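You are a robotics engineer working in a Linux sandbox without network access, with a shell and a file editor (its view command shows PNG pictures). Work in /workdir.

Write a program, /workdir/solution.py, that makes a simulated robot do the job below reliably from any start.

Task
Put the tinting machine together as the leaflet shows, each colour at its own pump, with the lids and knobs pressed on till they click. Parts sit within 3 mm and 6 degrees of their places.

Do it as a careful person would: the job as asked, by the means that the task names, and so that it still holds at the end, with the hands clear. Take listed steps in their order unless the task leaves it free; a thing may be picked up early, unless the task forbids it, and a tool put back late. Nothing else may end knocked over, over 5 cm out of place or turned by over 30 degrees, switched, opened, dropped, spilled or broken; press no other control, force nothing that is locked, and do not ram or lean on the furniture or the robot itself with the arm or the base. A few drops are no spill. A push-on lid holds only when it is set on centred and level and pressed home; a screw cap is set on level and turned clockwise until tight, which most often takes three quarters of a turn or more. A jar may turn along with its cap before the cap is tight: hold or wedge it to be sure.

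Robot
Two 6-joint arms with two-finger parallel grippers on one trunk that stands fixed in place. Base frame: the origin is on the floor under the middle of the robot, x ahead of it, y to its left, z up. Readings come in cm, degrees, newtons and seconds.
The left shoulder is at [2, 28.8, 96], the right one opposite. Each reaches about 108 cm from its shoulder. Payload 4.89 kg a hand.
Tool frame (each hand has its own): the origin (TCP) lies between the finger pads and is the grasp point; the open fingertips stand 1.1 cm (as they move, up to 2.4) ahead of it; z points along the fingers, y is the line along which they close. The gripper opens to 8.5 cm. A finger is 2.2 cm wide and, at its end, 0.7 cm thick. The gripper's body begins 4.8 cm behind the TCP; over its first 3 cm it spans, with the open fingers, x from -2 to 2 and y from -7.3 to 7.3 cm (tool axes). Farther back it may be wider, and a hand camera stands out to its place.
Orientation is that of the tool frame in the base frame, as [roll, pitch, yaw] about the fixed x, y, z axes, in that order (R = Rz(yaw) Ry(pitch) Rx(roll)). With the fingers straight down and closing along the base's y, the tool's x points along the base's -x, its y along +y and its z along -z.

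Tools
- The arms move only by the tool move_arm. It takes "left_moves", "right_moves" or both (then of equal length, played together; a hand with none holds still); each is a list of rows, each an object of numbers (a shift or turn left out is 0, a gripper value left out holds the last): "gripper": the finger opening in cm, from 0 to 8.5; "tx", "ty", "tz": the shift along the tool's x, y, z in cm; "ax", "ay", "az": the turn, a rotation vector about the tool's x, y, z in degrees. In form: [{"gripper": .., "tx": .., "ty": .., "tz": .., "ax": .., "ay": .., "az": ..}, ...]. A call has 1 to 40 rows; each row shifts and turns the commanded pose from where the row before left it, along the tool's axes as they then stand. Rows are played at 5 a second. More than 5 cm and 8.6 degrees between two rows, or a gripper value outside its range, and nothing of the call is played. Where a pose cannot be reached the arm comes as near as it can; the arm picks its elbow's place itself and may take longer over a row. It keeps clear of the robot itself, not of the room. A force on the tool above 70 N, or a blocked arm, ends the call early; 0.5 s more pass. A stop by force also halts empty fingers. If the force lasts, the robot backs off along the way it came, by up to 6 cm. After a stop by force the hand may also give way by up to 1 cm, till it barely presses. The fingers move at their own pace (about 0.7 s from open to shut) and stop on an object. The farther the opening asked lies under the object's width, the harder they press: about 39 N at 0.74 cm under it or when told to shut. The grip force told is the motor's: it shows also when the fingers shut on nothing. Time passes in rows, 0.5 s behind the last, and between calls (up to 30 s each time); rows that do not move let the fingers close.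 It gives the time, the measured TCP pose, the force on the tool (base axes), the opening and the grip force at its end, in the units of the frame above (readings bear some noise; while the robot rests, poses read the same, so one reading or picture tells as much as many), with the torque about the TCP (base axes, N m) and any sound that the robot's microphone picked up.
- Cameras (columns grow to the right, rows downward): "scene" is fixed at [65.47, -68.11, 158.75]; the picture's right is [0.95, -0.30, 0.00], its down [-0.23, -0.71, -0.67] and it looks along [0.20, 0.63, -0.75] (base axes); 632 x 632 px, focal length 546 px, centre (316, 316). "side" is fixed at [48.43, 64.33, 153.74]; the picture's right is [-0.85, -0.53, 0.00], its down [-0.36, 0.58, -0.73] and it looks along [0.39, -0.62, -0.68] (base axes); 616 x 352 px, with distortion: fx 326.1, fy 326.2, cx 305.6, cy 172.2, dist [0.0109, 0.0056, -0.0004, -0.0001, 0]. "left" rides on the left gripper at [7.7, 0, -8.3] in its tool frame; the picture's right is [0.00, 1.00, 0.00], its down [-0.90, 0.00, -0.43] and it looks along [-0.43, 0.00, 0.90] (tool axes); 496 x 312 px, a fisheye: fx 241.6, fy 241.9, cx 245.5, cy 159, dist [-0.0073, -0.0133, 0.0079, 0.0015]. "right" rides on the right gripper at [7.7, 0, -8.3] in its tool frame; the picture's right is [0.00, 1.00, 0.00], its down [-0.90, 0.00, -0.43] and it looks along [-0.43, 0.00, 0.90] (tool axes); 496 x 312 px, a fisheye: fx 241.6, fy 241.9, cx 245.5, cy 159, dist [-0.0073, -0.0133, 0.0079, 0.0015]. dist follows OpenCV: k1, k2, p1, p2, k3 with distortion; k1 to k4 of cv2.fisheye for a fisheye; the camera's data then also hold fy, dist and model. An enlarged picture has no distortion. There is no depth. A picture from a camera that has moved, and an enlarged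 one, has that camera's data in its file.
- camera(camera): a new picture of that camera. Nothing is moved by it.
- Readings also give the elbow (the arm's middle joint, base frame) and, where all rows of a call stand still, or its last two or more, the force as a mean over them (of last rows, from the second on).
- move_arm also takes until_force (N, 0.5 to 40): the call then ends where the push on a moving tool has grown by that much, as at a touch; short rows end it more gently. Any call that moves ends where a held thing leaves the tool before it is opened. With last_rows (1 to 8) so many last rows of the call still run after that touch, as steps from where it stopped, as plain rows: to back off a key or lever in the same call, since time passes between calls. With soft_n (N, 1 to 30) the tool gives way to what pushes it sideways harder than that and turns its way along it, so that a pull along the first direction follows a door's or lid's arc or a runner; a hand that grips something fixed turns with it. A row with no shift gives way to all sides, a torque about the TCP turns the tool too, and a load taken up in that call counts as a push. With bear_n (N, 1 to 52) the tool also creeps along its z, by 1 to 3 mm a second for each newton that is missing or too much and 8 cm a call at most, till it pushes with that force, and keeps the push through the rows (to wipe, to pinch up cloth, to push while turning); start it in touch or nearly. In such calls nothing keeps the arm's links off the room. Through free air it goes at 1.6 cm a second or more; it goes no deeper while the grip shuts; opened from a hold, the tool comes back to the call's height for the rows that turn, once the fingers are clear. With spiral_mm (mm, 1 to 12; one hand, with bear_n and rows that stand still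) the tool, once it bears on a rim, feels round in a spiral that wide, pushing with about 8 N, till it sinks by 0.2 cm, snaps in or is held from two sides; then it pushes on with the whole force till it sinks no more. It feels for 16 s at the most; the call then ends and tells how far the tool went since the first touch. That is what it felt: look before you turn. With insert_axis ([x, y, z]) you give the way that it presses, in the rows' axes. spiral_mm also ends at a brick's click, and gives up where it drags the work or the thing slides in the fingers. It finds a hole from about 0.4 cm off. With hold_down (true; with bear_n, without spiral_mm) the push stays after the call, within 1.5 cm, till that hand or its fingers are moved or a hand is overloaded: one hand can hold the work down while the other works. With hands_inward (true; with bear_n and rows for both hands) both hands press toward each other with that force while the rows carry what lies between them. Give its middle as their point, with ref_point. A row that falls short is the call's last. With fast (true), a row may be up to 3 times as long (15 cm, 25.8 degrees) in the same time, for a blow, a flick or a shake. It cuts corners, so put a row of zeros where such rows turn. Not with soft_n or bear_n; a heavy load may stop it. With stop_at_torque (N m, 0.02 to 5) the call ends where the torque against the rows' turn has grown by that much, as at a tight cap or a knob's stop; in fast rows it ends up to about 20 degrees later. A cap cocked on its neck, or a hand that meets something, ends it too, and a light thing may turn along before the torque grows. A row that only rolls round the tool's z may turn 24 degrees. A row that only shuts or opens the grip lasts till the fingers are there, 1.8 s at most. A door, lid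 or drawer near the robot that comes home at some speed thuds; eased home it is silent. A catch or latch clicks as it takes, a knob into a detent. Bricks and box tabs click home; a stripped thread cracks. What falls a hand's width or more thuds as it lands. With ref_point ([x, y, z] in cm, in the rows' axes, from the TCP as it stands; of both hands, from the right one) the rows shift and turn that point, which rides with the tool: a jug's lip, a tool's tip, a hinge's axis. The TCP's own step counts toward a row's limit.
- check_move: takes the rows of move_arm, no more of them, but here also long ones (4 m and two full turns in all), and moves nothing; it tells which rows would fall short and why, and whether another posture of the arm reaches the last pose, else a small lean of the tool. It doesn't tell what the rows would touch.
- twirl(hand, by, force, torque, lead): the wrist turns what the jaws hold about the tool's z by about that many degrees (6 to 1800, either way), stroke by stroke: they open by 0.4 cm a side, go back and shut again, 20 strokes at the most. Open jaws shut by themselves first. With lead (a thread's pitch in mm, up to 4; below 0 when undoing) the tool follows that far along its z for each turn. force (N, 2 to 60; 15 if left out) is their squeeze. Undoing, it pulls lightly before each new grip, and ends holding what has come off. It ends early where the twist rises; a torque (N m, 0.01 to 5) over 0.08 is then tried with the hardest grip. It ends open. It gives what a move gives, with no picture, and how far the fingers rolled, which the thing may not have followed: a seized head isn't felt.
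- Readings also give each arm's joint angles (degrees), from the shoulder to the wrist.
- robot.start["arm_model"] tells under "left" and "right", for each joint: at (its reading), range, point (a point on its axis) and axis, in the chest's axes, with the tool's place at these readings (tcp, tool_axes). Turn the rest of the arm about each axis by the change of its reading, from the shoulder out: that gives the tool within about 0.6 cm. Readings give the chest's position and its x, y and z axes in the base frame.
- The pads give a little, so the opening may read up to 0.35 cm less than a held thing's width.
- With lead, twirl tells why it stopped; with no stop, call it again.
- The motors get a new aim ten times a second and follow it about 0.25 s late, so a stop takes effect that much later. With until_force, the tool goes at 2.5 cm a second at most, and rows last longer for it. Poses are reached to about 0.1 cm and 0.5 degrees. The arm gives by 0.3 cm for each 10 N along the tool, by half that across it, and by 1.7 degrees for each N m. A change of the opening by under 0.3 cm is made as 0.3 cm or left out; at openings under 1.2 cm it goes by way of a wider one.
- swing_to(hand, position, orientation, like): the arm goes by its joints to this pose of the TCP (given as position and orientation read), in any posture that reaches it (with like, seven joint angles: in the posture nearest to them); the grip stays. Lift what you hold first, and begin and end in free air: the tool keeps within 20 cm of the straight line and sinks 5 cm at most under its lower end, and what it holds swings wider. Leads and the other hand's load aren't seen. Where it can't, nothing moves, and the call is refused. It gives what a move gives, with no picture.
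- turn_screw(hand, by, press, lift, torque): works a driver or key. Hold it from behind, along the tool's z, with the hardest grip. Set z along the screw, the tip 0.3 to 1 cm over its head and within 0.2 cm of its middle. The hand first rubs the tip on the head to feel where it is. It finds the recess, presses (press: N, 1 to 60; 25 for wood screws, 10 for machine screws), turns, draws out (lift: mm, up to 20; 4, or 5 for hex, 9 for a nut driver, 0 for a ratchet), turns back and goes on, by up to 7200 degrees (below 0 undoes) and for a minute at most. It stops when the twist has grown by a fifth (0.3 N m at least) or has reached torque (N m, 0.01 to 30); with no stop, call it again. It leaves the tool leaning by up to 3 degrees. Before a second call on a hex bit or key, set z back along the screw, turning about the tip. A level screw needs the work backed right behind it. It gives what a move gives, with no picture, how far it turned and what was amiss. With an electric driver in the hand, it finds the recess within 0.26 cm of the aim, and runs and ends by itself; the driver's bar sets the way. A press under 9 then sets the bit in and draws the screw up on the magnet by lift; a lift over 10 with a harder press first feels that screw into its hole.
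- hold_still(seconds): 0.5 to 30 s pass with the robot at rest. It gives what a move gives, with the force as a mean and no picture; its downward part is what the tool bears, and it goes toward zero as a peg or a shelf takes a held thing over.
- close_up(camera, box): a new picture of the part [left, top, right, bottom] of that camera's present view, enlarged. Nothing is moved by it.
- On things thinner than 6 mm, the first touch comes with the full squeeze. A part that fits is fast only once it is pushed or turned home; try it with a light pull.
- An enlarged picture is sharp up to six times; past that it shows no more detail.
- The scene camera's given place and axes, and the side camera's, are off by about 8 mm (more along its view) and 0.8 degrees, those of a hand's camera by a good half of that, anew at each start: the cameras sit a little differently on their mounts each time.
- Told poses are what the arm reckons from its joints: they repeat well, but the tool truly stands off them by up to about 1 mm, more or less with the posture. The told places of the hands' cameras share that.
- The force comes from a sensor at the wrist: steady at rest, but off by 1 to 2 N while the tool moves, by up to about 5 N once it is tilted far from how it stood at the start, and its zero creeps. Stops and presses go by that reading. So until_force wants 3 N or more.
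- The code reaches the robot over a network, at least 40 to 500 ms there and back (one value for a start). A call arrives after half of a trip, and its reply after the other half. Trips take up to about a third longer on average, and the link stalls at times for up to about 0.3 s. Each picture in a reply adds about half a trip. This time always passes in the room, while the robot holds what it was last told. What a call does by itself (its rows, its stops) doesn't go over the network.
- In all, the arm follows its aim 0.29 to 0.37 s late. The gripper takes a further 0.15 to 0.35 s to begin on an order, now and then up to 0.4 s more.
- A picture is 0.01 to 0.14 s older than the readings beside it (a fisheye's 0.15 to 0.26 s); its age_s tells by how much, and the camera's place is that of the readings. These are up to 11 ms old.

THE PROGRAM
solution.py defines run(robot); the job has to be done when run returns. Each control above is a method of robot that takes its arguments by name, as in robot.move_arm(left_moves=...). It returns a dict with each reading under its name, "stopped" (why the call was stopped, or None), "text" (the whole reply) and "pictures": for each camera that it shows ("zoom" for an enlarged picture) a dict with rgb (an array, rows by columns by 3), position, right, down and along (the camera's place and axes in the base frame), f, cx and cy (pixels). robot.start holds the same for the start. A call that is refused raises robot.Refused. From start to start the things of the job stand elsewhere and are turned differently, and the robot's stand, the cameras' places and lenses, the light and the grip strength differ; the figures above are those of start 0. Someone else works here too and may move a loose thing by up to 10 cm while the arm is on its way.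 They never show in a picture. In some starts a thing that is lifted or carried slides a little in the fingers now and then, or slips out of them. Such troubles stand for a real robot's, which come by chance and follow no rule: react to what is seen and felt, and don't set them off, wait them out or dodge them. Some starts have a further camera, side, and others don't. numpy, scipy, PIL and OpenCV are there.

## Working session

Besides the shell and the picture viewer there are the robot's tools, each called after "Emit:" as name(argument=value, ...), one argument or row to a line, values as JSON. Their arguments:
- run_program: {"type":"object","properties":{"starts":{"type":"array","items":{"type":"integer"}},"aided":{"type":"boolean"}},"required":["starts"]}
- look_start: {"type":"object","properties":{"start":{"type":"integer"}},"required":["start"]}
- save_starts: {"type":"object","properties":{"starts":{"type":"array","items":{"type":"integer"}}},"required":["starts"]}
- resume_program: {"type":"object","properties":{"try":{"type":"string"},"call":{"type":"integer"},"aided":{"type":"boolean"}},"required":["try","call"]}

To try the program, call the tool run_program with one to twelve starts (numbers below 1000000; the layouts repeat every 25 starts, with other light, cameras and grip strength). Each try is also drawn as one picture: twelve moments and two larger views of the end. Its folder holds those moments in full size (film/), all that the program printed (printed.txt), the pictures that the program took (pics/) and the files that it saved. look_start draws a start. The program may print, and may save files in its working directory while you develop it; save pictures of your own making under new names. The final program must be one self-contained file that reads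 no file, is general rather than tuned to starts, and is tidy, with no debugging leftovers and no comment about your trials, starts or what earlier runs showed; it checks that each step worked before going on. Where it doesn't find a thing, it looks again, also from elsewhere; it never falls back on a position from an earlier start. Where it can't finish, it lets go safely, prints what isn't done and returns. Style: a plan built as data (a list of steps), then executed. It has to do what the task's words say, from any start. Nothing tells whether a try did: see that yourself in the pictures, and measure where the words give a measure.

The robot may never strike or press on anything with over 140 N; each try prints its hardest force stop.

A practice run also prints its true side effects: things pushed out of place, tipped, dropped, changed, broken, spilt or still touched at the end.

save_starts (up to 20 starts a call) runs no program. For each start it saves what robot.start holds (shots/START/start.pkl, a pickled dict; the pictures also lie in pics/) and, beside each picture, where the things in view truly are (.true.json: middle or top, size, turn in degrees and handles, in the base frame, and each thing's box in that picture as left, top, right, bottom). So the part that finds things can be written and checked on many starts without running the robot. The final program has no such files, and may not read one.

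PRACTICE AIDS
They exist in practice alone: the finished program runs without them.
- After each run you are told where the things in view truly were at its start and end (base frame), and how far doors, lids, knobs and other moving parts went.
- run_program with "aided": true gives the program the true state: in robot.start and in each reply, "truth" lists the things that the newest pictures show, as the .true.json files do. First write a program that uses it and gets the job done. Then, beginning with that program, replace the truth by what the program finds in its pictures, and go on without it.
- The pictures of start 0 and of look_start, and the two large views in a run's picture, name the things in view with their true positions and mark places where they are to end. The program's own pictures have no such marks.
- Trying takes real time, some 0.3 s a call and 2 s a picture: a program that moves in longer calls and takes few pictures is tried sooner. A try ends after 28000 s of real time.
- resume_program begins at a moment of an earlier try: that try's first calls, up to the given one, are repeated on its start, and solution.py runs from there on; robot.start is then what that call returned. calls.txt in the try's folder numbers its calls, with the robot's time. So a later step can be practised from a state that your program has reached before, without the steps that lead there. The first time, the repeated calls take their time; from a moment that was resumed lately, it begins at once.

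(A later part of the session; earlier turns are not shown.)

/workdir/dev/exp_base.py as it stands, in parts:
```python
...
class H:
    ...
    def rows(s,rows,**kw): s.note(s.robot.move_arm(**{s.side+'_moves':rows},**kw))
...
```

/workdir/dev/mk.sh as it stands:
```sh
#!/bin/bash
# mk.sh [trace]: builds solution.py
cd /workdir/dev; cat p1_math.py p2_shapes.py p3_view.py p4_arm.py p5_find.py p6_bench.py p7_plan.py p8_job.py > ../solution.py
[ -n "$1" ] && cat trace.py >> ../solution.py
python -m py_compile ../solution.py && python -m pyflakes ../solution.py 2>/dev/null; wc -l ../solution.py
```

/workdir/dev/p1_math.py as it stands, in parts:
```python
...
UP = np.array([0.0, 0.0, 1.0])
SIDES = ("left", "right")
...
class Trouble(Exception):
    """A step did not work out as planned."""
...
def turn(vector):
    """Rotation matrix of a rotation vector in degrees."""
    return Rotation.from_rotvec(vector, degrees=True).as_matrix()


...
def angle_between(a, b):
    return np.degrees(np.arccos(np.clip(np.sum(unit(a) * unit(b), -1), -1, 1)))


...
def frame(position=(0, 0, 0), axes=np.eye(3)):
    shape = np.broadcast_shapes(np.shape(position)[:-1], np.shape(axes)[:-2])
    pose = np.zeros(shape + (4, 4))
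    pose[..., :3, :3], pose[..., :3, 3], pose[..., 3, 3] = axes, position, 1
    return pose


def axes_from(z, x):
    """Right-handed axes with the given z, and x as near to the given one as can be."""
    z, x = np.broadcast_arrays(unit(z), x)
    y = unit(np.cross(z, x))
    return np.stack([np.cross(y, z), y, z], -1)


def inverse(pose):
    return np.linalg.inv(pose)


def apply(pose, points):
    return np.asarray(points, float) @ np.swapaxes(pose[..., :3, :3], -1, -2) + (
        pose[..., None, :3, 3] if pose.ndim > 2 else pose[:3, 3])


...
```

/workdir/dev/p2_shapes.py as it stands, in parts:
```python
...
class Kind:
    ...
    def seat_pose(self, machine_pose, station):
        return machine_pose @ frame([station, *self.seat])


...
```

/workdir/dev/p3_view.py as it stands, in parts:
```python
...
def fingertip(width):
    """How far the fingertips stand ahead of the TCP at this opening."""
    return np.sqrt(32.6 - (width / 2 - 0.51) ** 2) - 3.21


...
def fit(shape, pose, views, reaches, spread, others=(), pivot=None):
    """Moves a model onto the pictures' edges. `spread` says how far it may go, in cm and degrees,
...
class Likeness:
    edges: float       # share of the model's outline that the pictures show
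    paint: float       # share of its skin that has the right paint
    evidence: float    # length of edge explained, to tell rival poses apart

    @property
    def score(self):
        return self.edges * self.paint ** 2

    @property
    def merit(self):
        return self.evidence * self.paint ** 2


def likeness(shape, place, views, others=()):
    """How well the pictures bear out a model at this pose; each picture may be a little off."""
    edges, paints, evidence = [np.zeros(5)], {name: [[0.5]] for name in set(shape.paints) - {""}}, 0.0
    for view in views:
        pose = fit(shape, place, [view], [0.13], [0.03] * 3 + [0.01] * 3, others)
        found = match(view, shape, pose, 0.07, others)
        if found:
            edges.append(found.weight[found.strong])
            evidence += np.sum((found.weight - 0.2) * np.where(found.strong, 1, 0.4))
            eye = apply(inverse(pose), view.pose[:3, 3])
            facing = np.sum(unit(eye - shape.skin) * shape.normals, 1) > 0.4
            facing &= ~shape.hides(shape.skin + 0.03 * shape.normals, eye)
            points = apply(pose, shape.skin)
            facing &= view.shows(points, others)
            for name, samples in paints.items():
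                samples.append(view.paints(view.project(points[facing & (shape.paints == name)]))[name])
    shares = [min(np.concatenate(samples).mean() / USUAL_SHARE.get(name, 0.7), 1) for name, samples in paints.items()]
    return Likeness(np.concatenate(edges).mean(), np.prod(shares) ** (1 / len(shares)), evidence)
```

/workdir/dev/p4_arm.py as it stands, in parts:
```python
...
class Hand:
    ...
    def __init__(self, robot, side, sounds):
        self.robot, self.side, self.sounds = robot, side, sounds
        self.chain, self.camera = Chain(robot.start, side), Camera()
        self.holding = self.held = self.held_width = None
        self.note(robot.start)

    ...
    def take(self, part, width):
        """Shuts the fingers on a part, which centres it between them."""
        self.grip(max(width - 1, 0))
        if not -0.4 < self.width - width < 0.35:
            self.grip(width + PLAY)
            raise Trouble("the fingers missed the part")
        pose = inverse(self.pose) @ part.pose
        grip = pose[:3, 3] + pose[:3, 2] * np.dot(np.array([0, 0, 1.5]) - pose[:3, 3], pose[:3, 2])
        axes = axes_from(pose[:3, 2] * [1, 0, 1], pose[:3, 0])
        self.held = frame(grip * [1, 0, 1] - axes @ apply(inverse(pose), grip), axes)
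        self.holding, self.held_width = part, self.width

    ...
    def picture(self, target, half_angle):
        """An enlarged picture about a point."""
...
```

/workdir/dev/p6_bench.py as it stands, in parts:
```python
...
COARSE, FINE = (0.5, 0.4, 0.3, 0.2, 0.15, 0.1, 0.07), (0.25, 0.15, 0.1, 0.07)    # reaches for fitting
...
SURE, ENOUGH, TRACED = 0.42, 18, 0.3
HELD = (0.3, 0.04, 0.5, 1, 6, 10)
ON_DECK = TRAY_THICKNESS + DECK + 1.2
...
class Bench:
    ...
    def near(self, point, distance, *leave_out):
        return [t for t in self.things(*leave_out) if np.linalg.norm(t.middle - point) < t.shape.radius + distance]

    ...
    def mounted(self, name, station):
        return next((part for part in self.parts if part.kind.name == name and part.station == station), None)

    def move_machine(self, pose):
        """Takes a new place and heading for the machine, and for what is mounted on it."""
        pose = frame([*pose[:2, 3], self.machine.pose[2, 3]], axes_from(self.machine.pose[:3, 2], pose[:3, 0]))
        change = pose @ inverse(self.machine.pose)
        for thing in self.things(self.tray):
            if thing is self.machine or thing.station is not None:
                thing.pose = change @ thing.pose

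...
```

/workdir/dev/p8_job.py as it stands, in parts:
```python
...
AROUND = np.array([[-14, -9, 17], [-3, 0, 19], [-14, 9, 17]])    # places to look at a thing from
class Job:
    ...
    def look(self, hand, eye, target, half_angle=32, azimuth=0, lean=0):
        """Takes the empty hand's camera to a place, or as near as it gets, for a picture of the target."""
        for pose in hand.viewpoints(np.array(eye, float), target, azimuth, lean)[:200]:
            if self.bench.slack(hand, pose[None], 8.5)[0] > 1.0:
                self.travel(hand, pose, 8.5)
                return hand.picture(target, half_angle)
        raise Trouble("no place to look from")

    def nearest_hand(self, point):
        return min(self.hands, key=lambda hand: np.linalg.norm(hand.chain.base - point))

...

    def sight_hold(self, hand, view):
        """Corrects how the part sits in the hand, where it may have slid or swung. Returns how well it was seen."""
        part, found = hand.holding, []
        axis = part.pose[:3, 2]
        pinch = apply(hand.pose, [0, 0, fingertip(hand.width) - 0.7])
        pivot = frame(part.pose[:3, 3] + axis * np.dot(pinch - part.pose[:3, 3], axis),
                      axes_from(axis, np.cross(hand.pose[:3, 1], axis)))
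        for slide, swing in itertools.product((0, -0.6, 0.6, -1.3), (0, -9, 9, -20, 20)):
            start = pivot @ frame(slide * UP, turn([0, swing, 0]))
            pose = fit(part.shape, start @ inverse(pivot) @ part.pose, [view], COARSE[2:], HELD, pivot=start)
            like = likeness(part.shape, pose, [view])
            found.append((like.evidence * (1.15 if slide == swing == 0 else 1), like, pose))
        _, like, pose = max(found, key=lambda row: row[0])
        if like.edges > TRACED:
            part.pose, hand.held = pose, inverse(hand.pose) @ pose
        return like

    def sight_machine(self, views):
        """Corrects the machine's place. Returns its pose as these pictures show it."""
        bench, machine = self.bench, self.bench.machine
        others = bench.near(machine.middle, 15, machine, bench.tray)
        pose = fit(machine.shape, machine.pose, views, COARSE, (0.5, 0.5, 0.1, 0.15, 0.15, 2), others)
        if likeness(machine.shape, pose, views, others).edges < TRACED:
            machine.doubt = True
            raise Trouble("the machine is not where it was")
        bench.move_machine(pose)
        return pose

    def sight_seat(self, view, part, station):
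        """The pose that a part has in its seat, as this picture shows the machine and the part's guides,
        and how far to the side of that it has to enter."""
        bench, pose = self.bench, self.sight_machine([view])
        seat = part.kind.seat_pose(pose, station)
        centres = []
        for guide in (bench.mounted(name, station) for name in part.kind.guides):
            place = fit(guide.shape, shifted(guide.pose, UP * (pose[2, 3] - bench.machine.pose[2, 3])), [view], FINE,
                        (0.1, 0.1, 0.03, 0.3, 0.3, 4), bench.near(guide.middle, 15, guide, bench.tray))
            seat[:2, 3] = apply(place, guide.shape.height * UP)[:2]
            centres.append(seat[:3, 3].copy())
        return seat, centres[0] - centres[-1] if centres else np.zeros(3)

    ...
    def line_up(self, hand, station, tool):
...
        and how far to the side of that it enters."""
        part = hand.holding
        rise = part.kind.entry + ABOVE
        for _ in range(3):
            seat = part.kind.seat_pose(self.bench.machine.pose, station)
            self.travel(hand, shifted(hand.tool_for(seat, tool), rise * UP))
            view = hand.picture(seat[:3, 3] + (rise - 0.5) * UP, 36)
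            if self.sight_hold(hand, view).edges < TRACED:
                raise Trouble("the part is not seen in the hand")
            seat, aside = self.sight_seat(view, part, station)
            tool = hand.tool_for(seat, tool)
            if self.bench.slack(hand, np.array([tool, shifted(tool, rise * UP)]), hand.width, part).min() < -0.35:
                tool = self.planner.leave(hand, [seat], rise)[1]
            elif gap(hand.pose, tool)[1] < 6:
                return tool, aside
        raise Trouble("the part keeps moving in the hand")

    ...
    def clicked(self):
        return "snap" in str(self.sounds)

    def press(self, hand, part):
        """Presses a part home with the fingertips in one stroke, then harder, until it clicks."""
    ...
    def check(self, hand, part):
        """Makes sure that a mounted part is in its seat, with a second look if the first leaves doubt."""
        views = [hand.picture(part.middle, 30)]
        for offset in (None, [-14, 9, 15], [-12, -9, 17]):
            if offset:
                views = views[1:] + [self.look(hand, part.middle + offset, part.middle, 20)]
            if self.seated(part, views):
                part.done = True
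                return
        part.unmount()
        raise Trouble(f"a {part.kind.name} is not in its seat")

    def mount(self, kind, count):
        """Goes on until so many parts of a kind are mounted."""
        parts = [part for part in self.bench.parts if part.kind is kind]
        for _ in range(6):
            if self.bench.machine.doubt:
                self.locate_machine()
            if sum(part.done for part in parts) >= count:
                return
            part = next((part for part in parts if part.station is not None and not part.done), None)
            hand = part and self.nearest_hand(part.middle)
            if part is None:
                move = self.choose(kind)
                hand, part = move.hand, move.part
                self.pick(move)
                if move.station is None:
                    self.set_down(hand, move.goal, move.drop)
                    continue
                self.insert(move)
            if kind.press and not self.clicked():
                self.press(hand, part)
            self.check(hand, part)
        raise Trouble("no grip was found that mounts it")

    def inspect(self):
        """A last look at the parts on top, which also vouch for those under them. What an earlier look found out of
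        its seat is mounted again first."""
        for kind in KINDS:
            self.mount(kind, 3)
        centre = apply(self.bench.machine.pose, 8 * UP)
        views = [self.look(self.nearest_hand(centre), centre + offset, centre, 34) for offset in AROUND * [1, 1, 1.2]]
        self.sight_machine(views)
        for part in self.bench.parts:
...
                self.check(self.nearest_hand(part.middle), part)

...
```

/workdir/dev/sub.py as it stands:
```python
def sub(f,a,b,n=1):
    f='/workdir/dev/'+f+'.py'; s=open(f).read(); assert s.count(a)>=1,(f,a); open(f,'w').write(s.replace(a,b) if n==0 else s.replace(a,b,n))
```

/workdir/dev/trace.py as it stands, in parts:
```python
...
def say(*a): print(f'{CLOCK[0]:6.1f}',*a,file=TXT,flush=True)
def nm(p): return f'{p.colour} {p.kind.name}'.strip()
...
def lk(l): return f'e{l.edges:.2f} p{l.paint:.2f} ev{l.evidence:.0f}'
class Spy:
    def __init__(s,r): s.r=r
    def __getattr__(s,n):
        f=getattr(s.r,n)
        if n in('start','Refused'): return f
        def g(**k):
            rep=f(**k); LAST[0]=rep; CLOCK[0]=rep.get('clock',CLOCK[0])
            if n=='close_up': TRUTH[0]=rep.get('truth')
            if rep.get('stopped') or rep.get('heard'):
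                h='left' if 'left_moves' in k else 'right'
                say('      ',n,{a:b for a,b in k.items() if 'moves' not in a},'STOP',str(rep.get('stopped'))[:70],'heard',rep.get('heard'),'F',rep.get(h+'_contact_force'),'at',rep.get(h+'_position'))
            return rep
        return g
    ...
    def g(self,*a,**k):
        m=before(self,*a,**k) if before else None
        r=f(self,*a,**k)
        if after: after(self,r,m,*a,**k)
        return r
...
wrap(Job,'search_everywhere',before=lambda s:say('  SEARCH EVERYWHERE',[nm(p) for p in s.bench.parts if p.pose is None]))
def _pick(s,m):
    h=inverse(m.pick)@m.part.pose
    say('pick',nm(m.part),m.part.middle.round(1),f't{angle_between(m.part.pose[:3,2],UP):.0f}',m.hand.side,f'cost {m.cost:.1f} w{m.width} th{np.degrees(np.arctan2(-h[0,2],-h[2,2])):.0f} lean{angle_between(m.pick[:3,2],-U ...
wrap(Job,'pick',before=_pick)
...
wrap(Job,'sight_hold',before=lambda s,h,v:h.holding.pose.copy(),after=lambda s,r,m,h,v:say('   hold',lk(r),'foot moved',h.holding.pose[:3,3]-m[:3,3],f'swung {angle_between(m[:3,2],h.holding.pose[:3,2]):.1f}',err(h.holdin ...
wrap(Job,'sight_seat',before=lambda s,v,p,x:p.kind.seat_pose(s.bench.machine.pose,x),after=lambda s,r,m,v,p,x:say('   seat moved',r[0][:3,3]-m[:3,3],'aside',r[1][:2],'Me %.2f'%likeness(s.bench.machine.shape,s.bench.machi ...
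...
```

```bash
cd /workdir; cat > /tmp/e.py <<'E'
exec(open('dev/sub.py').read())
sub('p3_view','''    evidence: float    # length of edge explained, to tell rival poses apart
''','''    evidence: float    # length of edge explained, to tell rival poses apart
    length: float      # length of edge looked for
''')
sub('p3_view','''    edges, paints, evidence = [np.zeros(5)], {name: [[0.5]] for name in set(shape.paints) - {""}}, 0.0
''','''    edges, paints = [np.zeros(5)], {name: [[0.5]] for name in set(shape.paints) - {""}}
    evidence, length = 0.0, 5.0
''')
sub('p3_view','''            evidence += np.sum((found.weight - 0.2) * np.where(found.strong, 1, 0.4))
''','''            worth = np.where(found.strong, 1, 0.4)
            evidence, length = evidence + worth @ (found.weight - 0.2), length + worth.sum()
''')
sub('p3_view','** (1 / len(shares)), evidence)','** (1 / len(shares)), evidence, length)')
sub('p6_bench','HELD = (0.3, 0.04, 0.5, 1, 6, 10)','HELD, SLID = (0.12, 0.04, 0.2, 1, 2, 10), (0.3, 0.04, 0.5, 1, 6, 10)')
s=open('dev/p8_job.py').read(); a=s.index('    def sight_hold(self'); b=s.index('    def sight_seat(self')
s=s[:a]+'''    def sight_hold(self, hand, view):
        """Corrects how the part sits in the hand. A slide or a swing is believed only if it fits clearly better
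        than the hold as it was taken. Returns how well the part was seen."""
        part, taken, found = hand.holding, hand.pose @ hand.taken, []
        axis, pinch = taken[:3, 2], apply(hand.pose, [0, 0, fingertip(hand.width) - 0.7])
        pivot = frame(taken[:3, 3] + axis * np.dot(pinch - taken[:3, 3], axis),
                      axes_from(axis, np.cross(hand.pose[:3, 1], axis)))
        for spread, slide, swing in [(HELD, 0, 0), *itertools.product([SLID], (0, -0.5, 0.5, -1.1), (0, -12, 12))]:
            start = pivot @ frame(slide * UP, turn([0, swing, 0]))
            pose = fit(part.shape, start @ inverse(pivot) @ taken, [view], COARSE[2:], spread, pivot=start)
            like = likeness(part.shape, pose, [view])
            chance = 1 if spread == HELD else 0.9 * np.exp(-(angle_between(pose[:3, 2], axis) / 28) ** 2)
            found.append((chance * like.evidence / like.length, like, pose))
        _, like, pose = max(found, key=lambda row: row[0])
        if like.edges > TRACED:
            part.pose, hand.held = pose, inverse(hand.pose) @ pose
        return like

    def sight_machine(self, hand, views):
        """Corrects the machine's place, with a further picture if these miss it. Returns its pose as they show it."""
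        bench, machine = self.bench, self.bench.machine
        others = bench.near(machine.middle, 15, machine, bench.tray)
        for again in (False, True):
            views = [hand.picture(machine.middle, 40)] if again else views
            pose = fit(machine.shape, machine.pose, views, COARSE, (0.5, 0.5, 0.1, 0.15, 0.15, 2), others)
            if likeness(machine.shape, pose, views, others).edges > TRACED:
                bench.move_machine(pose)
                return pose
        machine.doubt = True
        raise Trouble("the machine is not where it was")

'''+s[b:]
open('dev/p8_job.py','w').write(s)
sub('p8_job','def sight_seat(self, view, part, station):','def sight_seat(self, hand, view, station):')
sub('p8_job','"""The pose that a part has in its seat, as this picture shows the machine and the part\'s guides,','"""The pose that the held part has in its seat, as this picture shows the machine and the part\'s guides,')
sub('p8_job','''        bench, pose = self.bench, self.sight_machine([view])
        seat = part.kind.seat_pose(pose, station)
        centres = []
        for guide in (bench.mounted(name, station) for name in part.kind.guides):''','''        bench, kind, pose = self.bench, hand.holding.kind, self.sight_machine(hand, [view])
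        seat, centres = kind.seat_pose(pose, station), []
        for guide in (bench.mounted(name, station) for name in kind.guides):''')
sub('p8_job','self.sight_seat(view, part, station)','self.sight_seat(hand, view, station)')
sub('p8_job','''        views = [self.look(self.nearest_hand(centre), centre + offset, centre, 34) for offset in AROUND * [1, 1, 1.2]]
        self.sight_machine(views)''','''        hand = self.nearest_hand(centre)
        views = [self.look(hand, centre + offset, centre, 34) for offset in AROUND * [1, 1, 1.2]]
        self.sight_machine(hand, views)''')
sub('p8_job','self.check(self.nearest_hand(part.middle), part)','self.check(hand, part)')
sub('p8_job','''                part.done = True
                return
''','''                return
''')
sub('p8_job','''            if kind.press and not self.clicked():
                self.press(hand, part)
            self.check(hand, part)
''','''            self.check(hand, part)
            if kind.press and not self.clicked():
                self.press(hand, part)
                self.check(hand, part)
            part.done = True
''')
sub('p4_arm','self.held = frame(grip * [1, 0, 1]','self.held = self.taken = frame(grip * [1, 0, 1]')
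sub('p4_arm','self.holding = self.held = self.held_width = None','''self.holding = self.held_width = None
        self.held = self.taken = None    # the held part's pose in the tool frame: now, and as it was gripped''')
sub('trace','before=lambda s,v,p,x:p.kind.seat_pose(s.bench.machine.pose,x),after=lambda s,r,m,v,p,x:','before=lambda s,h,v,x:h.holding.kind.seat_pose(s.bench.machine.pose,x),after=lambda s,r,m,h,v,x:')
# fault injection (dev only)
sub('trace','''        def g(**k):
            rep=f(**k);''','''        def g(**k):
            rep=fault(f,k) if FAULTS and n=='move_arm' else f(**k);''')
sub('trace','class Spy:','''import os,random
FAULTS=os.path.exists('/workdir/dev/FAULTS') and eval(open('/workdir/dev/FAULTS').read()); DROP=[None,0]
def fault(f,k):
    side='left' if 'left_moves' in k else 'right'; h=JOB[0].hands[SIDES.index(side)]; rows=k[side+'_moves']
    names=[x.name for x in traceback.extract_stack()]
    if h.holding and DROP[0] and DROP[0] in names and 'free_hands' not in names and len(rows)>3 and 'bear_n' not in k:
        n=random.randint(1,len(rows)-1) if DROP[0]!='thread' else 1; say('  INJECT drop in',DROP[0],nm(h.holding),'row',n,'of',len(rows)); DROP[0]=None; DROP[1]+=1
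        f(**{side+'_moves':rows[:n]+[dict(gripper=min(h.held_width+1.0,8.5))]})
        rep=f(**{side+'_moves':[dict(gripper=max(h.held_width-1,0))]}); rep['stopped']='the held thing left the tool (injected)'; return rep
    return f(**k)
def arm_fault(s,m):
    DROP[0]=random.choice(FAULTS['where']) if FAULTS and DROP[1]<FAULTS['most'] and random.random()<FAULTS['p'] else None
class Spy:''')
sub('trace',"def _pick(s,m):\n","def _pick(s,m):\n    arm_fault(s,m)\n")
E
python /tmp/e.py; echo "dict(where=['lift','travel','travel','thread'],most=3,p=.22)" > dev/FAULTS; dev/mk.sh t
```

```text
1864 ../solution.py
```

```bash
cd /workdir; ls; ls dev; cat dev/FAULTS; cat dev/mk.sh; wc -l dev/p*.py; cat dev/trace.py
```

```text
__pycache__
dev
lm.py
mont.py
pics
runs
shots
solution.py
start0
tab.py
FAULTS
base0.py
cols.pkl
dims.py
exp1.py
exp_base.py
fitdims.py
mk.sh
off.py
p1_math.py
p2_shapes.py
p3_view.py
p4_arm.py
p5_find.py
p6_bench.py
p7_plan.py
p8_job.py
par.sh
show.py
sub.py
survey0.py
survey1.py
survey2.py
t10.py
t11.py
t12.py
t13.py
t14.py
t15.py
t16.py
t2.py
t20.py
t21.py
t22.py
t23.py
t24.py
t25.py
t26.py
t27.py
t28.py
t29.py
t3.py
t30.py
t31.py
t32.py
t33.py
t34.py
t4.py
t5.py
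t6.py
t7.py
t8.py
t9.py
t_ik.py
tr.sh
trace.py
worlds
dict(where=['lift','travel','travel','thread'],most=3,p=.22)
#!/bin/bash
# mk.sh [trace]: builds solution.py
cd /workdir/dev; cat p1_math.py p2_shapes.py p3_view.py p4_arm.py p5_find.py p6_bench.py p7_plan.py p8_job.py > ../solution.py
[ -n "$1" ] && cat trace.py >> ../solution.py
python -m py_compile ../solution.py && python -m pyflakes ../solution.py 2>/dev/null; wc -l ../solution.py
   95 dev/p1_math.py
  284 dev/p2_shapes.py
  215 dev/p3_view.py
  209 dev/p4_arm.py
  157 dev/p5_find.py
  206 dev/p6_bench.py
  205 dev/p7_plan.py
  408 dev/p8_job.py
 1779 total


# ---- dev tracing
import pickle,time,traceback,resource
np.set_printoptions(precision=2,suppress=True,linewidth=200)
LOG=[]; TXT=open('trace.txt','w'); JOB=[]; T0=time.time(); CLOCK=[0]; TRUTH=[None]; LAST=[None]
def say(*a): print(f'{CLOCK[0]:6.1f}',*a,file=TXT,flush=True)
def nm(p): return f'{p.colour} {p.kind.name}'.strip()
def err(p,pose=None):
    pose=p.pose if pose is None else pose
    if not TRUTH[0] or pose is None: return ''
    k=p.kind.name; c=apply(pose,p.shape.middle); tr=[x for x in TRUTH[0] if k in x['name'] and p.colour in x['name'] and not(k=='canister' and 'lid' in x['name'])]
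    if not tr: return 'not in truth'
    x=min(tr,key=lambda x:np.linalg.norm(c-x['centre'])); return f"err {c-x['centre']} tilt {angle_between(pose[:3,2],UP):.1f}/{x['tilt']}"
def lk(l): return f'e{l.edges:.2f} p{l.paint:.2f} ev{l.evidence:.0f}'
import os,random
FAULTS=os.path.exists('/workdir/dev/FAULTS') and eval(open('/workdir/dev/FAULTS').read()); DROP=[None,0]
def fault(f,k):
    side='left' if 'left_moves' in k else 'right'; h=JOB[0].hands[SIDES.index(side)]; rows=k[side+'_moves']
    names=[x.name for x in traceback.extract_stack()]
    if h.holding and DROP[0] and DROP[0] in names and 'free_hands' not in names and len(rows)>3 and 'bear_n' not in k:
        n=random.randint(1,len(rows)-1) if DROP[0]!='thread' else 1; say('  INJECT drop in',DROP[0],nm(h.holding),'row',n,'of',len(rows)); DROP[0]=None; DROP[1]+=1
        f(**{side+'_moves':rows[:n]+[dict(gripper=min(h.held_width+1.0,8.5))]})
        rep=f(**{side+'_moves':[dict(gripper=max(h.held_width-1,0))]}); rep['stopped']='the held thing left the tool (injected)'; return rep
    return f(**k)
def arm_fault(s,m):
    DROP[0]=random.choice(FAULTS['where']) if FAULTS and DROP[1]<FAULTS['most'] and random.random()<FAULTS['p'] else None
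class Spy:
    def __init__(s,r): s.r=r
    def __getattr__(s,n):
        f=getattr(s.r,n)
        if n in('start','Refused'): return f
        def g(**k):
            rep=fault(f,k) if FAULTS and n=='move_arm' else f(**k); LAST[0]=rep; CLOCK[0]=rep.get('clock',CLOCK[0])
            if n=='close_up': TRUTH[0]=rep.get('truth')
            if rep.get('stopped') or rep.get('heard'):
                h='left' if 'left_moves' in k else 'right'
                say('      ',n,{a:b for a,b in k.items() if 'moves' not in a},'STOP',str(rep.get('stopped'))[:70],'heard',rep.get('heard'),'F',rep.get(h+'_contact_force'),'at',rep.get(h+'_position'))
            return rep
        return g
_pic=Hand.picture
def _p(self,target,half):
    v=_pic(self,target,half); b=JOB[0].bench; v.n=len(LOG)
    LOG.append(dict(rgb=cv2.imencode('.png',v.rgb)[1],f=v.f,cx=v.centre[0]+.5,cy=v.centre[1]+.5,cam=self.side,tool=self.pose.copy(),width=self.width,tag=traceback.extract_stack()[-2].name,truth=TRUTH[0],
        things=[None if t.pose is None else t.pose.copy() for t in [b.machine,b.tray]+b.parts],stations=[p.station for p in b.parts],holding=self.holding and b.parts.index(self.holding),campose=self.camera.pose,white=self.camera.white)); return v
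Hand.picture=_p
def wrap(cls,name,before=None,after=None):
    f=getattr(cls,name)
    def g(self,*a,**k):
        m=before(self,*a,**k) if before else None
        r=f(self,*a,**k)
        if after: after(self,r,m,*a,**k)
        return r
    setattr(cls,name,g)
wrap(Job,'__init__',after=lambda s,r,m,*a:JOB.append(s))
wrap(Job,'survey',after=lambda s,r,m:say('survey M',s.bench.machine.pose[:3,3],'missing',[nm(p) for p in s.bench.parts if p.pose is None],'doubt',sum(p.doubt for p in s.bench.parts)))
wrap(Job,'locate',before=lambda s,p:say('  locate',nm(p),p.pose is not None and p.middle),after=lambda s,r,m,p:say('   located',p.middle,err(p),'pic',len(LOG)-1))
wrap(Job,'search_everywhere',before=lambda s:say('  SEARCH EVERYWHERE',[nm(p) for p in s.bench.parts if p.pose is None]))
def _pick(s,m):
    arm_fault(s,m)
    h=inverse(m.pick)@m.part.pose
    say('pick',nm(m.part),m.part.middle.round(1),f't{angle_between(m.part.pose[:3,2],UP):.0f}',m.hand.side,f'cost {m.cost:.1f} w{m.width} th{np.degrees(np.arctan2(-h[0,2],-h[2,2])):.0f} lean{angle_between(m.pick[:3,2],-UP):.0f} station',m.station)
wrap(Job,'pick',before=_pick)
wrap(Job,'sight_part',before=lambda s,h,p:p.middle,after=lambda s,r,m,h,p:say('   hover',lk(r),'moved',p.middle-m,err(p),'pic',len(LOG)-1))
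wrap(Hand,'take',after=lambda s,r,m,p,w:say('   width',s.width,'F',s.force))
wrap(Job,'sight_hold',before=lambda s,h,v:h.holding.pose.copy(),after=lambda s,r,m,h,v:say('   hold',lk(r),'foot moved',h.holding.pose[:3,3]-m[:3,3],f'swung {angle_between(m[:3,2],h.holding.pose[:3,2]):.1f}',err(h.holding),'pic',v.n))
wrap(Job,'sight_seat',before=lambda s,h,v,x:h.holding.kind.seat_pose(s.bench.machine.pose,x),after=lambda s,r,m,h,v,x:say('   seat moved',r[0][:3,3]-m[:3,3],'aside',r[1][:2],'Me %.2f'%likeness(s.bench.machine.shape,s.bench.machine.pose,[v],s.bench.near(s.bench.machine.middle,15,s.bench.machine,s.bench.tray)).edges))
wrap(Job,'thread',after=lambda s,r,m,h,t,a,**k:say(f'   short {h.pose[2,3]-t[2,3]:.2f}',r,k,'F',h.force,'lateral',(h.pose[:2,3]-t[:2,3])))
wrap(Job,'press',after=lambda s,r,m,h,p:say('   pressed'))
wrap(Job,'set_down',after=lambda s,r,m,h,g,t:say('   set down',g[:3,3],f't{angle_between(g[:3,2],UP):.0f}'))
def _seated(s,r,m,p,vs):
    o=s.bench.near(p.middle,15,p,s.bench.tray); pose=fit(p.shape,p.pose,vs,COARSE[1:],(0.12,0.12,0.5,2,2,10),o)
    say('   mounted',nm(p),r,lk(likeness(p.shape,pose,vs,o)),'off',pose[:3,3]-p.pose[:3,3],f'tilt {angle_between(pose[:3,2],UP):.1f}',err(p),'pic',len(LOG)-1)
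wrap(Job,'seated',after=_seated)
wrap(Job,'inspect',before=lambda s:say('INSPECT'))
wrap(Job,'free_hands',before=lambda s:say('  free hands',[(h.side,h.holding and nm(h.holding),h.width) for h in s.hands]))
_run=run; _print=print; TROUBLES=[]
def print(*a,**k):
    if k: _print(*a,**k)
    else: say('TROUBLE',*a); TROUBLES.append(a)
def run(robot):
    try: _run(Spy(robot))
    except Exception: say(traceback.format_exc()); _print('CRASH',traceback.format_exc()[-300:])
    finally:
        pickle.dump(LOG,open('log.pkl','wb')); _print('done',sum(p.done for p in JOB[0].bench.parts),'troubles',len(TROUBLES),'pics',len(LOG),f'real {time.time()-T0:.0f}s cpu {time.process_time():.0f}s mem {resource.getrusage(0).ru_maxrss//1024}')
```

```bash
cd /workdir; cat dev/p8_job.py
```

```text
# ------------------------------------------------------------------ the job

AROUND = np.array([[-14, -9, 17], [-3, 0, 19], [-14, 9, 17]])    # places to look at a thing from


class Job:
    def __init__(self, robot):
        self.sounds = []    # what was heard since the last part was taken to its seat
        self.hands = [Hand(robot, side, self.sounds) for side in SIDES]
        self.bench = Bench()
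        self.planner = Planner(self.bench, self.hands)
        self.scans = 0

    # -------------------------------------------------------------- getting about

    def park(self, hand):
        """Draws a hand back to its own side, out of the other's way."""
        rest = frame(hand.chain.base * [1, 1.25, 1] + [34, 0, 20], leaning(0, 0))
        if gap(hand.pose, rest)[0] > 2:
            hand.play(self.bench.way(hand, rest, hand.width), rest=0)

    def travel(self, hand, goal, width=None):
        for other in self.hands:
            if other is not hand:
                self.park(other)
        if not hand.play(self.bench.way(hand, goal, hand.width if width is None else width), grip=width) or hand.lost():
            raise Trouble("the hand was stopped on its way, or lost its hold")

    def look(self, hand, eye, target, half_angle=32, azimuth=0, lean=0):
        """Takes the empty hand's camera to a place, or as near as it gets, for a picture of the target."""
        for pose in hand.viewpoints(np.array(eye, float), target, azimuth, lean)[:200]:
            if self.bench.slack(hand, pose[None], 8.5)[0] > 1.0:
                self.travel(hand, pose, 8.5)
                return hand.picture(target, half_angle)
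        raise Trouble("no place to look from")

    def nearest_hand(self, point):
        return min(self.hands, key=lambda hand: np.linalg.norm(hand.chain.base - point))

    # -------------------------------------------------------------- finding the things

    def find_machine(self):
        """Looks for the machine from high above, from one place after another."""
        machine, (low, high) = self.bench.machine, WORK_AREA
        x, z = (low[0] + high[0]) / 2, high[2] + 24
        for y in (-4, 18, -24):
            target = np.array([x, y, low[2] + 8])
            view = self.look(self.nearest_hand(target), [x - 15, y, z], target, 36)
            turns = turn(np.outer(np.arange(0, 360, 8), UP))
            _, pose = Volume([view], low, high, 1.0).search(machine.shape, turns, 12, 1)[0]
            pose = fit(machine.shape, pose, [view], (1.2, 1, 0.8, 0.6, 0.4, 0.3, 0.2, 0.1), [3, 3, 3, 1, 1, 8])
            if likeness(machine.shape, pose, [view]).edges > 0.35:
                return frame(pose[:3, 3], axes_from(UP, pose[:3, 0]))
        raise Trouble("the machine was not found")

    def scan(self, hand):
        """Pictures of a hand's half of the bench, from other places each time."""
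        middle = (self.bench.machine if self.bench.tray.pose is None else self.bench.tray).pose[:3, 3]
        side, stagger = np.sign(hand.chain.base[1]), self.scans * 3.7 % 10
        rows = zip(side * (np.arange(5, 56, 10) - stagger), itertools.cycle(((-14, 0), (-3, 7))))
        return [self.look(hand, middle + [eye, y, 32], middle + [aim, y, 1]) for y, (eye, aim) in rows]

    def survey(self):
        """Finds the machine, calibrates the cameras on it, and finds the tray and the parts."""
        bench, machine = self.bench, self.bench.machine
        machine.pose = self.find_machine()
        bench.floor = machine.pose[2, 3] + TALLEST
        centre, close, wide = apply(machine.pose, UP), [], []
        for hand in reversed(self.hands):
            side = np.sign(hand.chain.base[1])
            close += [self.look(hand, centre + offset, centre, 34, azimuth, lean) for offset, azimuth, lean in (
                ([-4, 12 * side, 24], -60 * side, 5), ([-3, 3 * side, 25], 0, -10), ([-20, 0, 20], 0, 32),
                ([-7, -9 * side, 24], 45 * side, 10))]
            wide += self.scan(hand)
        calibrate([hand.camera for hand in self.hands], machine, close)
        if likeness(machine.shape, machine.pose, close).edges < 0.35:
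            raise Trouble("the pictures of the machine do not agree")
        bench.read_colours(close)
        bench.find_tray(close + wide)
        bench.find_parts(close + wide, *bench.tray.pose[:2, 3] + PARTS_AREA)
        if any(part.pose is None for part in bench.parts):
            self.search_everywhere()
        bench.floor = bench.table

    def locate_machine(self):
        bench, machine = self.bench, self.bench.machine
        pose = self.find_machine()
        centre = apply(pose, UP)
        views = [self.look(self.nearest_hand(centre), centre + offset, centre, 34) for offset in AROUND * [1, 1, 1.5]]
        bench.move_machine(fit(machine.shape, pose, views, (0.8, 0.6) + COARSE, (2, 2, 1, 1, 1, 8)))
        machine.doubt = False

    def search_everywhere(self):
        self.scans += 1
        views = [view for hand in self.hands for view in self.scan(hand)]
        self.bench.forget_absent(views)
        self.bench.find_parts(views, *self.bench.tray.pose[:2, 3] + PARTS_AREA, rise=ON_DECK)

    def search_near(self, point, radius):
        """Looks again at the parts within so many cm of a point."""
        bench, hand = self.bench, self.nearest_hand(point)
        target = np.r_[point[:2], max(point[2], bench.table + 2)]
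        views = [self.look(hand, target + offset + 0.6 * radius * UP, target, min(13 + 1.5 * radius, 35))
                 for offset in AROUND]
        bench.forget_absent(views)
        bench.find_parts(views, point[:2] - radius - 5, point[:2] + radius + 5, rise=ON_DECK)

    def locate(self, part):
        """Looks for a part around the place where it was last, in ever wider circles."""
        part.forget()
        for radius in (3, 13) if part.last is not None else ():
            self.search_near(apply(part.last, part.shape.middle), radius)
            if part.pose is not None:
                break
        else:
            self.search_everywhere()
        if part.pose is None:
            raise Trouble(f"a {part.kind.name} was not found")

    # -------------------------------------------------------------- measuring

    def sight_part(self, hand, part):
        """Corrects a part's pose by a last look before it is gripped. Returns how well it was seen."""
        view, others = hand.picture(part.middle, 26), self.bench.near(part.middle, 12, part, self.bench.tray)
        spread = LEVEL if self.bench.stands_on_tray(part) else (0.12, 0.12, 0.12, 1.5, 1.5, 3)
        pose = fit(part.shape, part.pose, [view], COARSE[1:], spread, others)
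        like = likeness(part.shape, pose, [view], others)
        if like.edges > TRACED:
            part.pose = pose
        return like

    def sight_hold(self, hand, view):
        """Corrects how the part sits in the hand. A slide or a swing is believed only if it fits clearly better
        than the hold as it was taken. Returns how well the part was seen."""
        part, taken, found = hand.holding, hand.pose @ hand.taken, []
        axis, pinch = taken[:3, 2], apply(hand.pose, [0, 0, fingertip(hand.width) - 0.7])
        pivot = frame(taken[:3, 3] + axis * np.dot(pinch - taken[:3, 3], axis),
                      axes_from(axis, np.cross(hand.pose[:3, 1], axis)))
        for spread, slide, swing in [(HELD, 0, 0), *itertools.product([SLID], (0, -0.5, 0.5, -1.1), (0, -12, 12))]:
            start = pivot @ frame(slide * UP, turn([0, swing, 0]))
            pose = fit(part.shape, start @ inverse(pivot) @ taken, [view], COARSE[2:], spread, pivot=start)
            like = likeness(part.shape, pose, [view])
            chance = 1 if spread == HELD else 0.9 * np.exp(-(angle_between(pose[:3, 2], axis) / 28) ** 2)
            found.append((chance * like.evidence / like.length, like, pose))
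        _, like, pose = max(found, key=lambda row: row[0])
        if like.edges > TRACED:
            part.pose, hand.held = pose, inverse(hand.pose) @ pose
        return like

    def sight_machine(self, hand, views):
        """Corrects the machine's place, with a further picture if these miss it. Returns its pose as they show it."""
        bench, machine = self.bench, self.bench.machine
        others = bench.near(machine.middle, 15, machine, bench.tray)
        for again in (False, True):
            views = [hand.picture(machine.middle, 40)] if again else views
            pose = fit(machine.shape, machine.pose, views, COARSE, (0.5, 0.5, 0.1, 0.15, 0.15, 2), others)
            if likeness(machine.shape, pose, views, others).edges > TRACED:
                bench.move_machine(pose)
                return pose
        machine.doubt = True
        raise Trouble("the machine is not where it was")

    def sight_seat(self, hand, view, station):
        """The pose that the held part has in its seat, as this picture shows the machine and the part's guides,
        and how far to the side of that it has to enter."""
        bench, kind, pose = self.bench, hand.holding.kind, self.sight_machine(hand, [view])
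        seat, centres = kind.seat_pose(pose, station), []
        for guide in (bench.mounted(name, station) for name in kind.guides):
            place = fit(guide.shape, shifted(guide.pose, UP * (pose[2, 3] - bench.machine.pose[2, 3])), [view], FINE,
                        (0.1, 0.1, 0.03, 0.3, 0.3, 4), bench.near(guide.middle, 15, guide, bench.tray))
            seat[:2, 3] = apply(place, guide.shape.height * UP)[:2]
            centres.append(seat[:3, 3].copy())
        return seat, centres[0] - centres[-1] if centres else np.zeros(3)

    def seated(self, part, views):
        """Whether pictures show a mounted part in its seat."""
        others = self.bench.near(part.middle, 15, part, self.bench.tray)
        pose = fit(part.shape, part.pose, views, COARSE[1:], (0.12, 0.12, 0.5, 2, 2, 10), others)
        return (likeness(part.shape, pose, views, others).edges > TRACED
                and gap(pose, part.pose)[0] < 0.5 and angle_between(pose[:3, 2], UP) < 5)

    # -------------------------------------------------------------- handling

    def choose(self, kind):
        """The next move toward mounting a part of this kind, for a part whose pose is sure."""
        bench = self.bench
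        for _ in range(8):
            loose = [part for part in bench.parts if part.kind is kind and part.station is None]
            wanted = [(part, station) for part in loose for station, colour in zip(STATIONS, bench.colours)
                      if part.pose is not None and part.colour in ("", colour) and not bench.mounted(kind.name, station)]
            unsure = next((part for part in loose if part.pose is None or part.doubt), None)
            if unsure is None:
                return self.planner.next_move(wanted)
            self.locate(unsure)
        raise Trouble(f"no clear sight of a {kind.name}")

    def pick(self, move):
        hand, part = move.hand, move.part
        grasp = inverse(part.pose) @ move.pick
        self.bench.setbacks.append(move.pick)
        self.travel(hand, backed(move.pick, HOVER), move.width + PLAY)
        part.doubt = True
        if self.sight_part(hand, part).edges < TRACED:
            raise Trouble("the part is not where it was")
        goal = part.pose @ grasp
        hand.settle(backed(goal, HOVER))
        if not (hand.feel(backed(goal, 1), 6, 0.5) and hand.feel(goal, 6)):
            hand.slide(backed(hand.pose, 0.12))
            if gap(hand.pose, goal)[0] > 0.5 and contact(part.kind, move.width, inverse(part.pose) @ hand.pose) < 0.6:
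                raise Trouble("something is in the fingers' way")
        hand.take(part, move.width)
        self.bench.setbacks.pop()
        self.lift(hand)

    def lift(self, hand):
        """Raises the held part straight up till it is clear of everything."""
        rises = np.arange(2, 11.0)
        points = apply(hand.holding.pose, hand.holding.shape.skin) + rises[:, None, None] * UP
        clear = self.bench.room(points, hand.holding).min(1) > 0.3
        hand.feel(shifted(hand.pose, rises[np.argmax(clear)] * UP), 25, 0.5)

    def line_up(self, hand, station, tool):
        """Holds the part over its seat and looks at both. Returns the tool's pose that seats it,
        and how far to the side of that it enters."""
        part = hand.holding
        rise = part.kind.entry + ABOVE
        for _ in range(3):
            seat = part.kind.seat_pose(self.bench.machine.pose, station)
            self.travel(hand, shifted(hand.tool_for(seat, tool), rise * UP))
            view = hand.picture(seat[:3, 3] + (rise - 0.5) * UP, 36)
            if self.sight_hold(hand, view).edges < TRACED:
                raise Trouble("the part is not seen in the hand")
            seat, aside = self.sight_seat(hand, view, station)
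            tool = hand.tool_for(seat, tool)
            if self.bench.slack(hand, np.array([tool, shifted(tool, rise * UP)]), hand.width, part).min() < -0.35:
                tool = self.planner.leave(hand, [seat], rise)[1]
            elif gap(hand.pose, tool)[1] < 6:
                return tool, aside
        raise Trouble("the part keeps moving in the hand")

    def thread(self, hand, tool, aside, search):
        """Lowers the held part toward its seat, feeling round for the way in if asked. A part that clicks is left
        just above its catch. Returns whether it is in."""
        kind = hand.holding.kind
        hand.slide(shifted(tool, aside + (kind.entry + ABOVE) * UP), 1.0)
        hand.slide(shifted(tool, aside + (kind.entry + 0.5) * UP), 1.0)
        hand.settle(shifted(tool, aside + (kind.entry + 0.5) * UP))
        entered = hand.feel(shifted(tool, aside + max(kind.entry - 1.3, 0.4) * UP), 5)
        if not entered and search:
            hand.play(np.empty((0, 4, 4)), bear_n=9, spiral_mm=4, insert_axis=(-hand.pose[2, :3]).tolist())
            tool, entered = shifted(hand.pose, (tool[2, 3] - hand.pose[2, 3]) * UP - aside), True
        if entered and hand.feel(shifted(tool, 0.35 * UP), 10, 0.4):
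            if not kind.press:
                hand.feel(shifted(tool, -0.35 * UP), 6)
            elif hand.pose[2, 3] - tool[2, 3] > 0.47:
                hand.feel(shifted(tool, 0.15 * UP), 6)
        return hand.pose[2, 3] - tool[2, 3] < kind.short or self.clicked()

    def insert(self, move):
        hand, part, tool = move.hand, move.part, move.drop
        self.sounds.clear()
        for attempt in range(4):
            tool, aside = self.line_up(hand, move.station, tool)
            if self.thread(hand, tool, aside, search=attempt > 0):
                break
            hand.feel(shifted(hand.pose, (tool[2, 3] + part.kind.entry + ABOVE - hand.pose[2, 3]) * UP), 25, 0.5)
        else:
            raise Trouble("the part does not go in")
        hand.let_go()
        seat = part.kind.seat_pose(self.bench.machine.pose, move.station)
        part.pose, part.station = frame(seat[:3, 3], axes_from(seat[:3, 2], part.pose[:3, 0])), move.station
        hand.slide(backed(hand.pose, HOVER), 1.0)

    def set_down(self, hand, goal, tool):
        part, tool = hand.holding, hand.tool_for(goal, tool)
        self.travel(hand, shifted(tool, 2.5 * UP))
        hand.feel(shifted(tool, -0.8 * UP), 4)
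        hand.let_go()
        part.doubt = True
        hand.slide(backed(hand.pose, HOVER), 1.0)

    def clicked(self):
        return "snap" in str(self.sounds)

    def press(self, hand, part):
        """Presses a part home with the fingertips in one stroke, then harder, until it clicks."""
        cost, tool = self.planner.pressing(hand, part)
        if np.isinf(cost):
            raise Trouble("no room to press")
        self.travel(hand, shifted(tool, 2.5 * UP), part.kind.press[1])
        hand.settle(shifted(tool, 1.0 * UP))
        give = unit(-UP - tool[:3, 2] * tool[2, 2])    # the arm gives this way under an upright force
        touch = shifted(tool, 0.15 * UP)
        hand.play(np.r_[straight(hand.pose, touch, 5), straight(touch, shifted(touch, 1.7 * give), 9)], until_force=38)
        if not self.clicked():
            hand.feel(shifted(hand.pose, 2.4 * give), 20)
        if not self.clicked():
            hand.play(np.empty((0, 4, 4)), rest=10, bear_n=50)
        hand.slide(shifted(tool, 3 * UP), 1.0)
        hand.slide(backed(tool, HOVER), 1.0, grip=6)
        if not self.clicked():
            part.unmount()
            raise Trouble("it does not click")

    def check(self, hand, part):
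        """Makes sure that a mounted part is in its seat, with a second look if the first leaves doubt."""
        views = [hand.picture(part.middle, 30)]
        for offset in (None, [-14, 9, 15], [-12, -9, 17]):
            if offset:
                views = views[1:] + [self.look(hand, part.middle + offset, part.middle, 20)]
            if self.seated(part, views):
                return
        part.unmount()
        raise Trouble(f"a {part.kind.name} is not in its seat")

    def mount(self, kind, count):
        """Goes on until so many parts of a kind are mounted."""
        parts = [part for part in self.bench.parts if part.kind is kind]
        for _ in range(6):
            if self.bench.machine.doubt:
                self.locate_machine()
            if sum(part.done for part in parts) >= count:
                return
            part = next((part for part in parts if part.station is not None and not part.done), None)
            hand = part and self.nearest_hand(part.middle)
            if part is None:
                move = self.choose(kind)
                hand, part = move.hand, move.part
                self.pick(move)
                if move.station is None:
                    self.set_down(hand, move.goal, move.drop)
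                    continue
                self.insert(move)
            self.check(hand, part)
            if kind.press and not self.clicked():
                self.press(hand, part)
                self.check(hand, part)
            part.done = True
        raise Trouble("no grip was found that mounts it")

    def inspect(self):
        """A last look at the parts on top, which also vouch for those under them. What an earlier look found out of
        its seat is mounted again first."""
        for kind in KINDS:
            self.mount(kind, 3)
        centre = apply(self.bench.machine.pose, 8 * UP)
        hand = self.nearest_hand(centre)
        views = [self.look(hand, centre + offset, centre, 34) for offset in AROUND * [1, 1, 1.2]]
        self.sight_machine(hand, views)
        for part in self.bench.parts:
            if part.kind in (LID, KNOB, PLUNGER) and not self.seated(part, views):
                self.check(hand, part)

    def free_hands(self):
        """After a trouble: sets down what is held, or looks for what was lost, and backs away."""
        for hand in self.hands:
            hand.play(np.empty((0, 4, 4)))
            part = hand.holding
            if hand.lost():
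                hand.holding, part.doubt = None, True
                part.pose = shifted(part.pose, (self.bench.table + 3 - part.middle[2]) * UP)
            elif part:
                self.lift(hand)
                self.set_down(hand, *self.planner.leave(hand, self.planner.rest_poses(part, hand)))
            if self.bench.slack(hand, hand.pose[None], hand.width)[0] < 1:
                hand.feel(backed(hand.pose, 4), 25, 0.5)

    def withdraw(self):
        for hand in self.hands:
            self.park(hand)


@dataclass
class Step:
    name: str
    action: object
    arguments: tuple = ()
    attempts: int = 6


PLAN = ([Step("survey the bench", Job.survey, attempts=3)]
        + [Step(f"mount {kind.name} {count} of 3", Job.mount, (kind, count)) for kind in KINDS for count in (1, 2, 3)]
        + [Step("inspect the machine", Job.inspect, attempts=4), Step("take the hands away", Job.withdraw, attempts=2)])


def attempt(job, step, refused):
    """Carries out a step, freeing the hands and trying again after a trouble. Returns whether it is done."""
    for count in range(step.attempts):
        try:
            if count:
                job.free_hands()
            step.action(job, *step.arguments)
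            return True
        except (Trouble, refused) as trouble:
            print(f"{step.name}: {trouble}")
    return False


def run(robot):
    job = Job(robot)
    for index, step in enumerate(PLAN):
        if not attempt(job, step, robot.Refused):
            attempt(job, Step("let go", Job.free_hands, attempts=2), robot.Refused)
            attempt(job, PLAN[-1], robot.Refused)
            print("Not done:", "; ".join(step.name for step in PLAN[index:]))
            return
```

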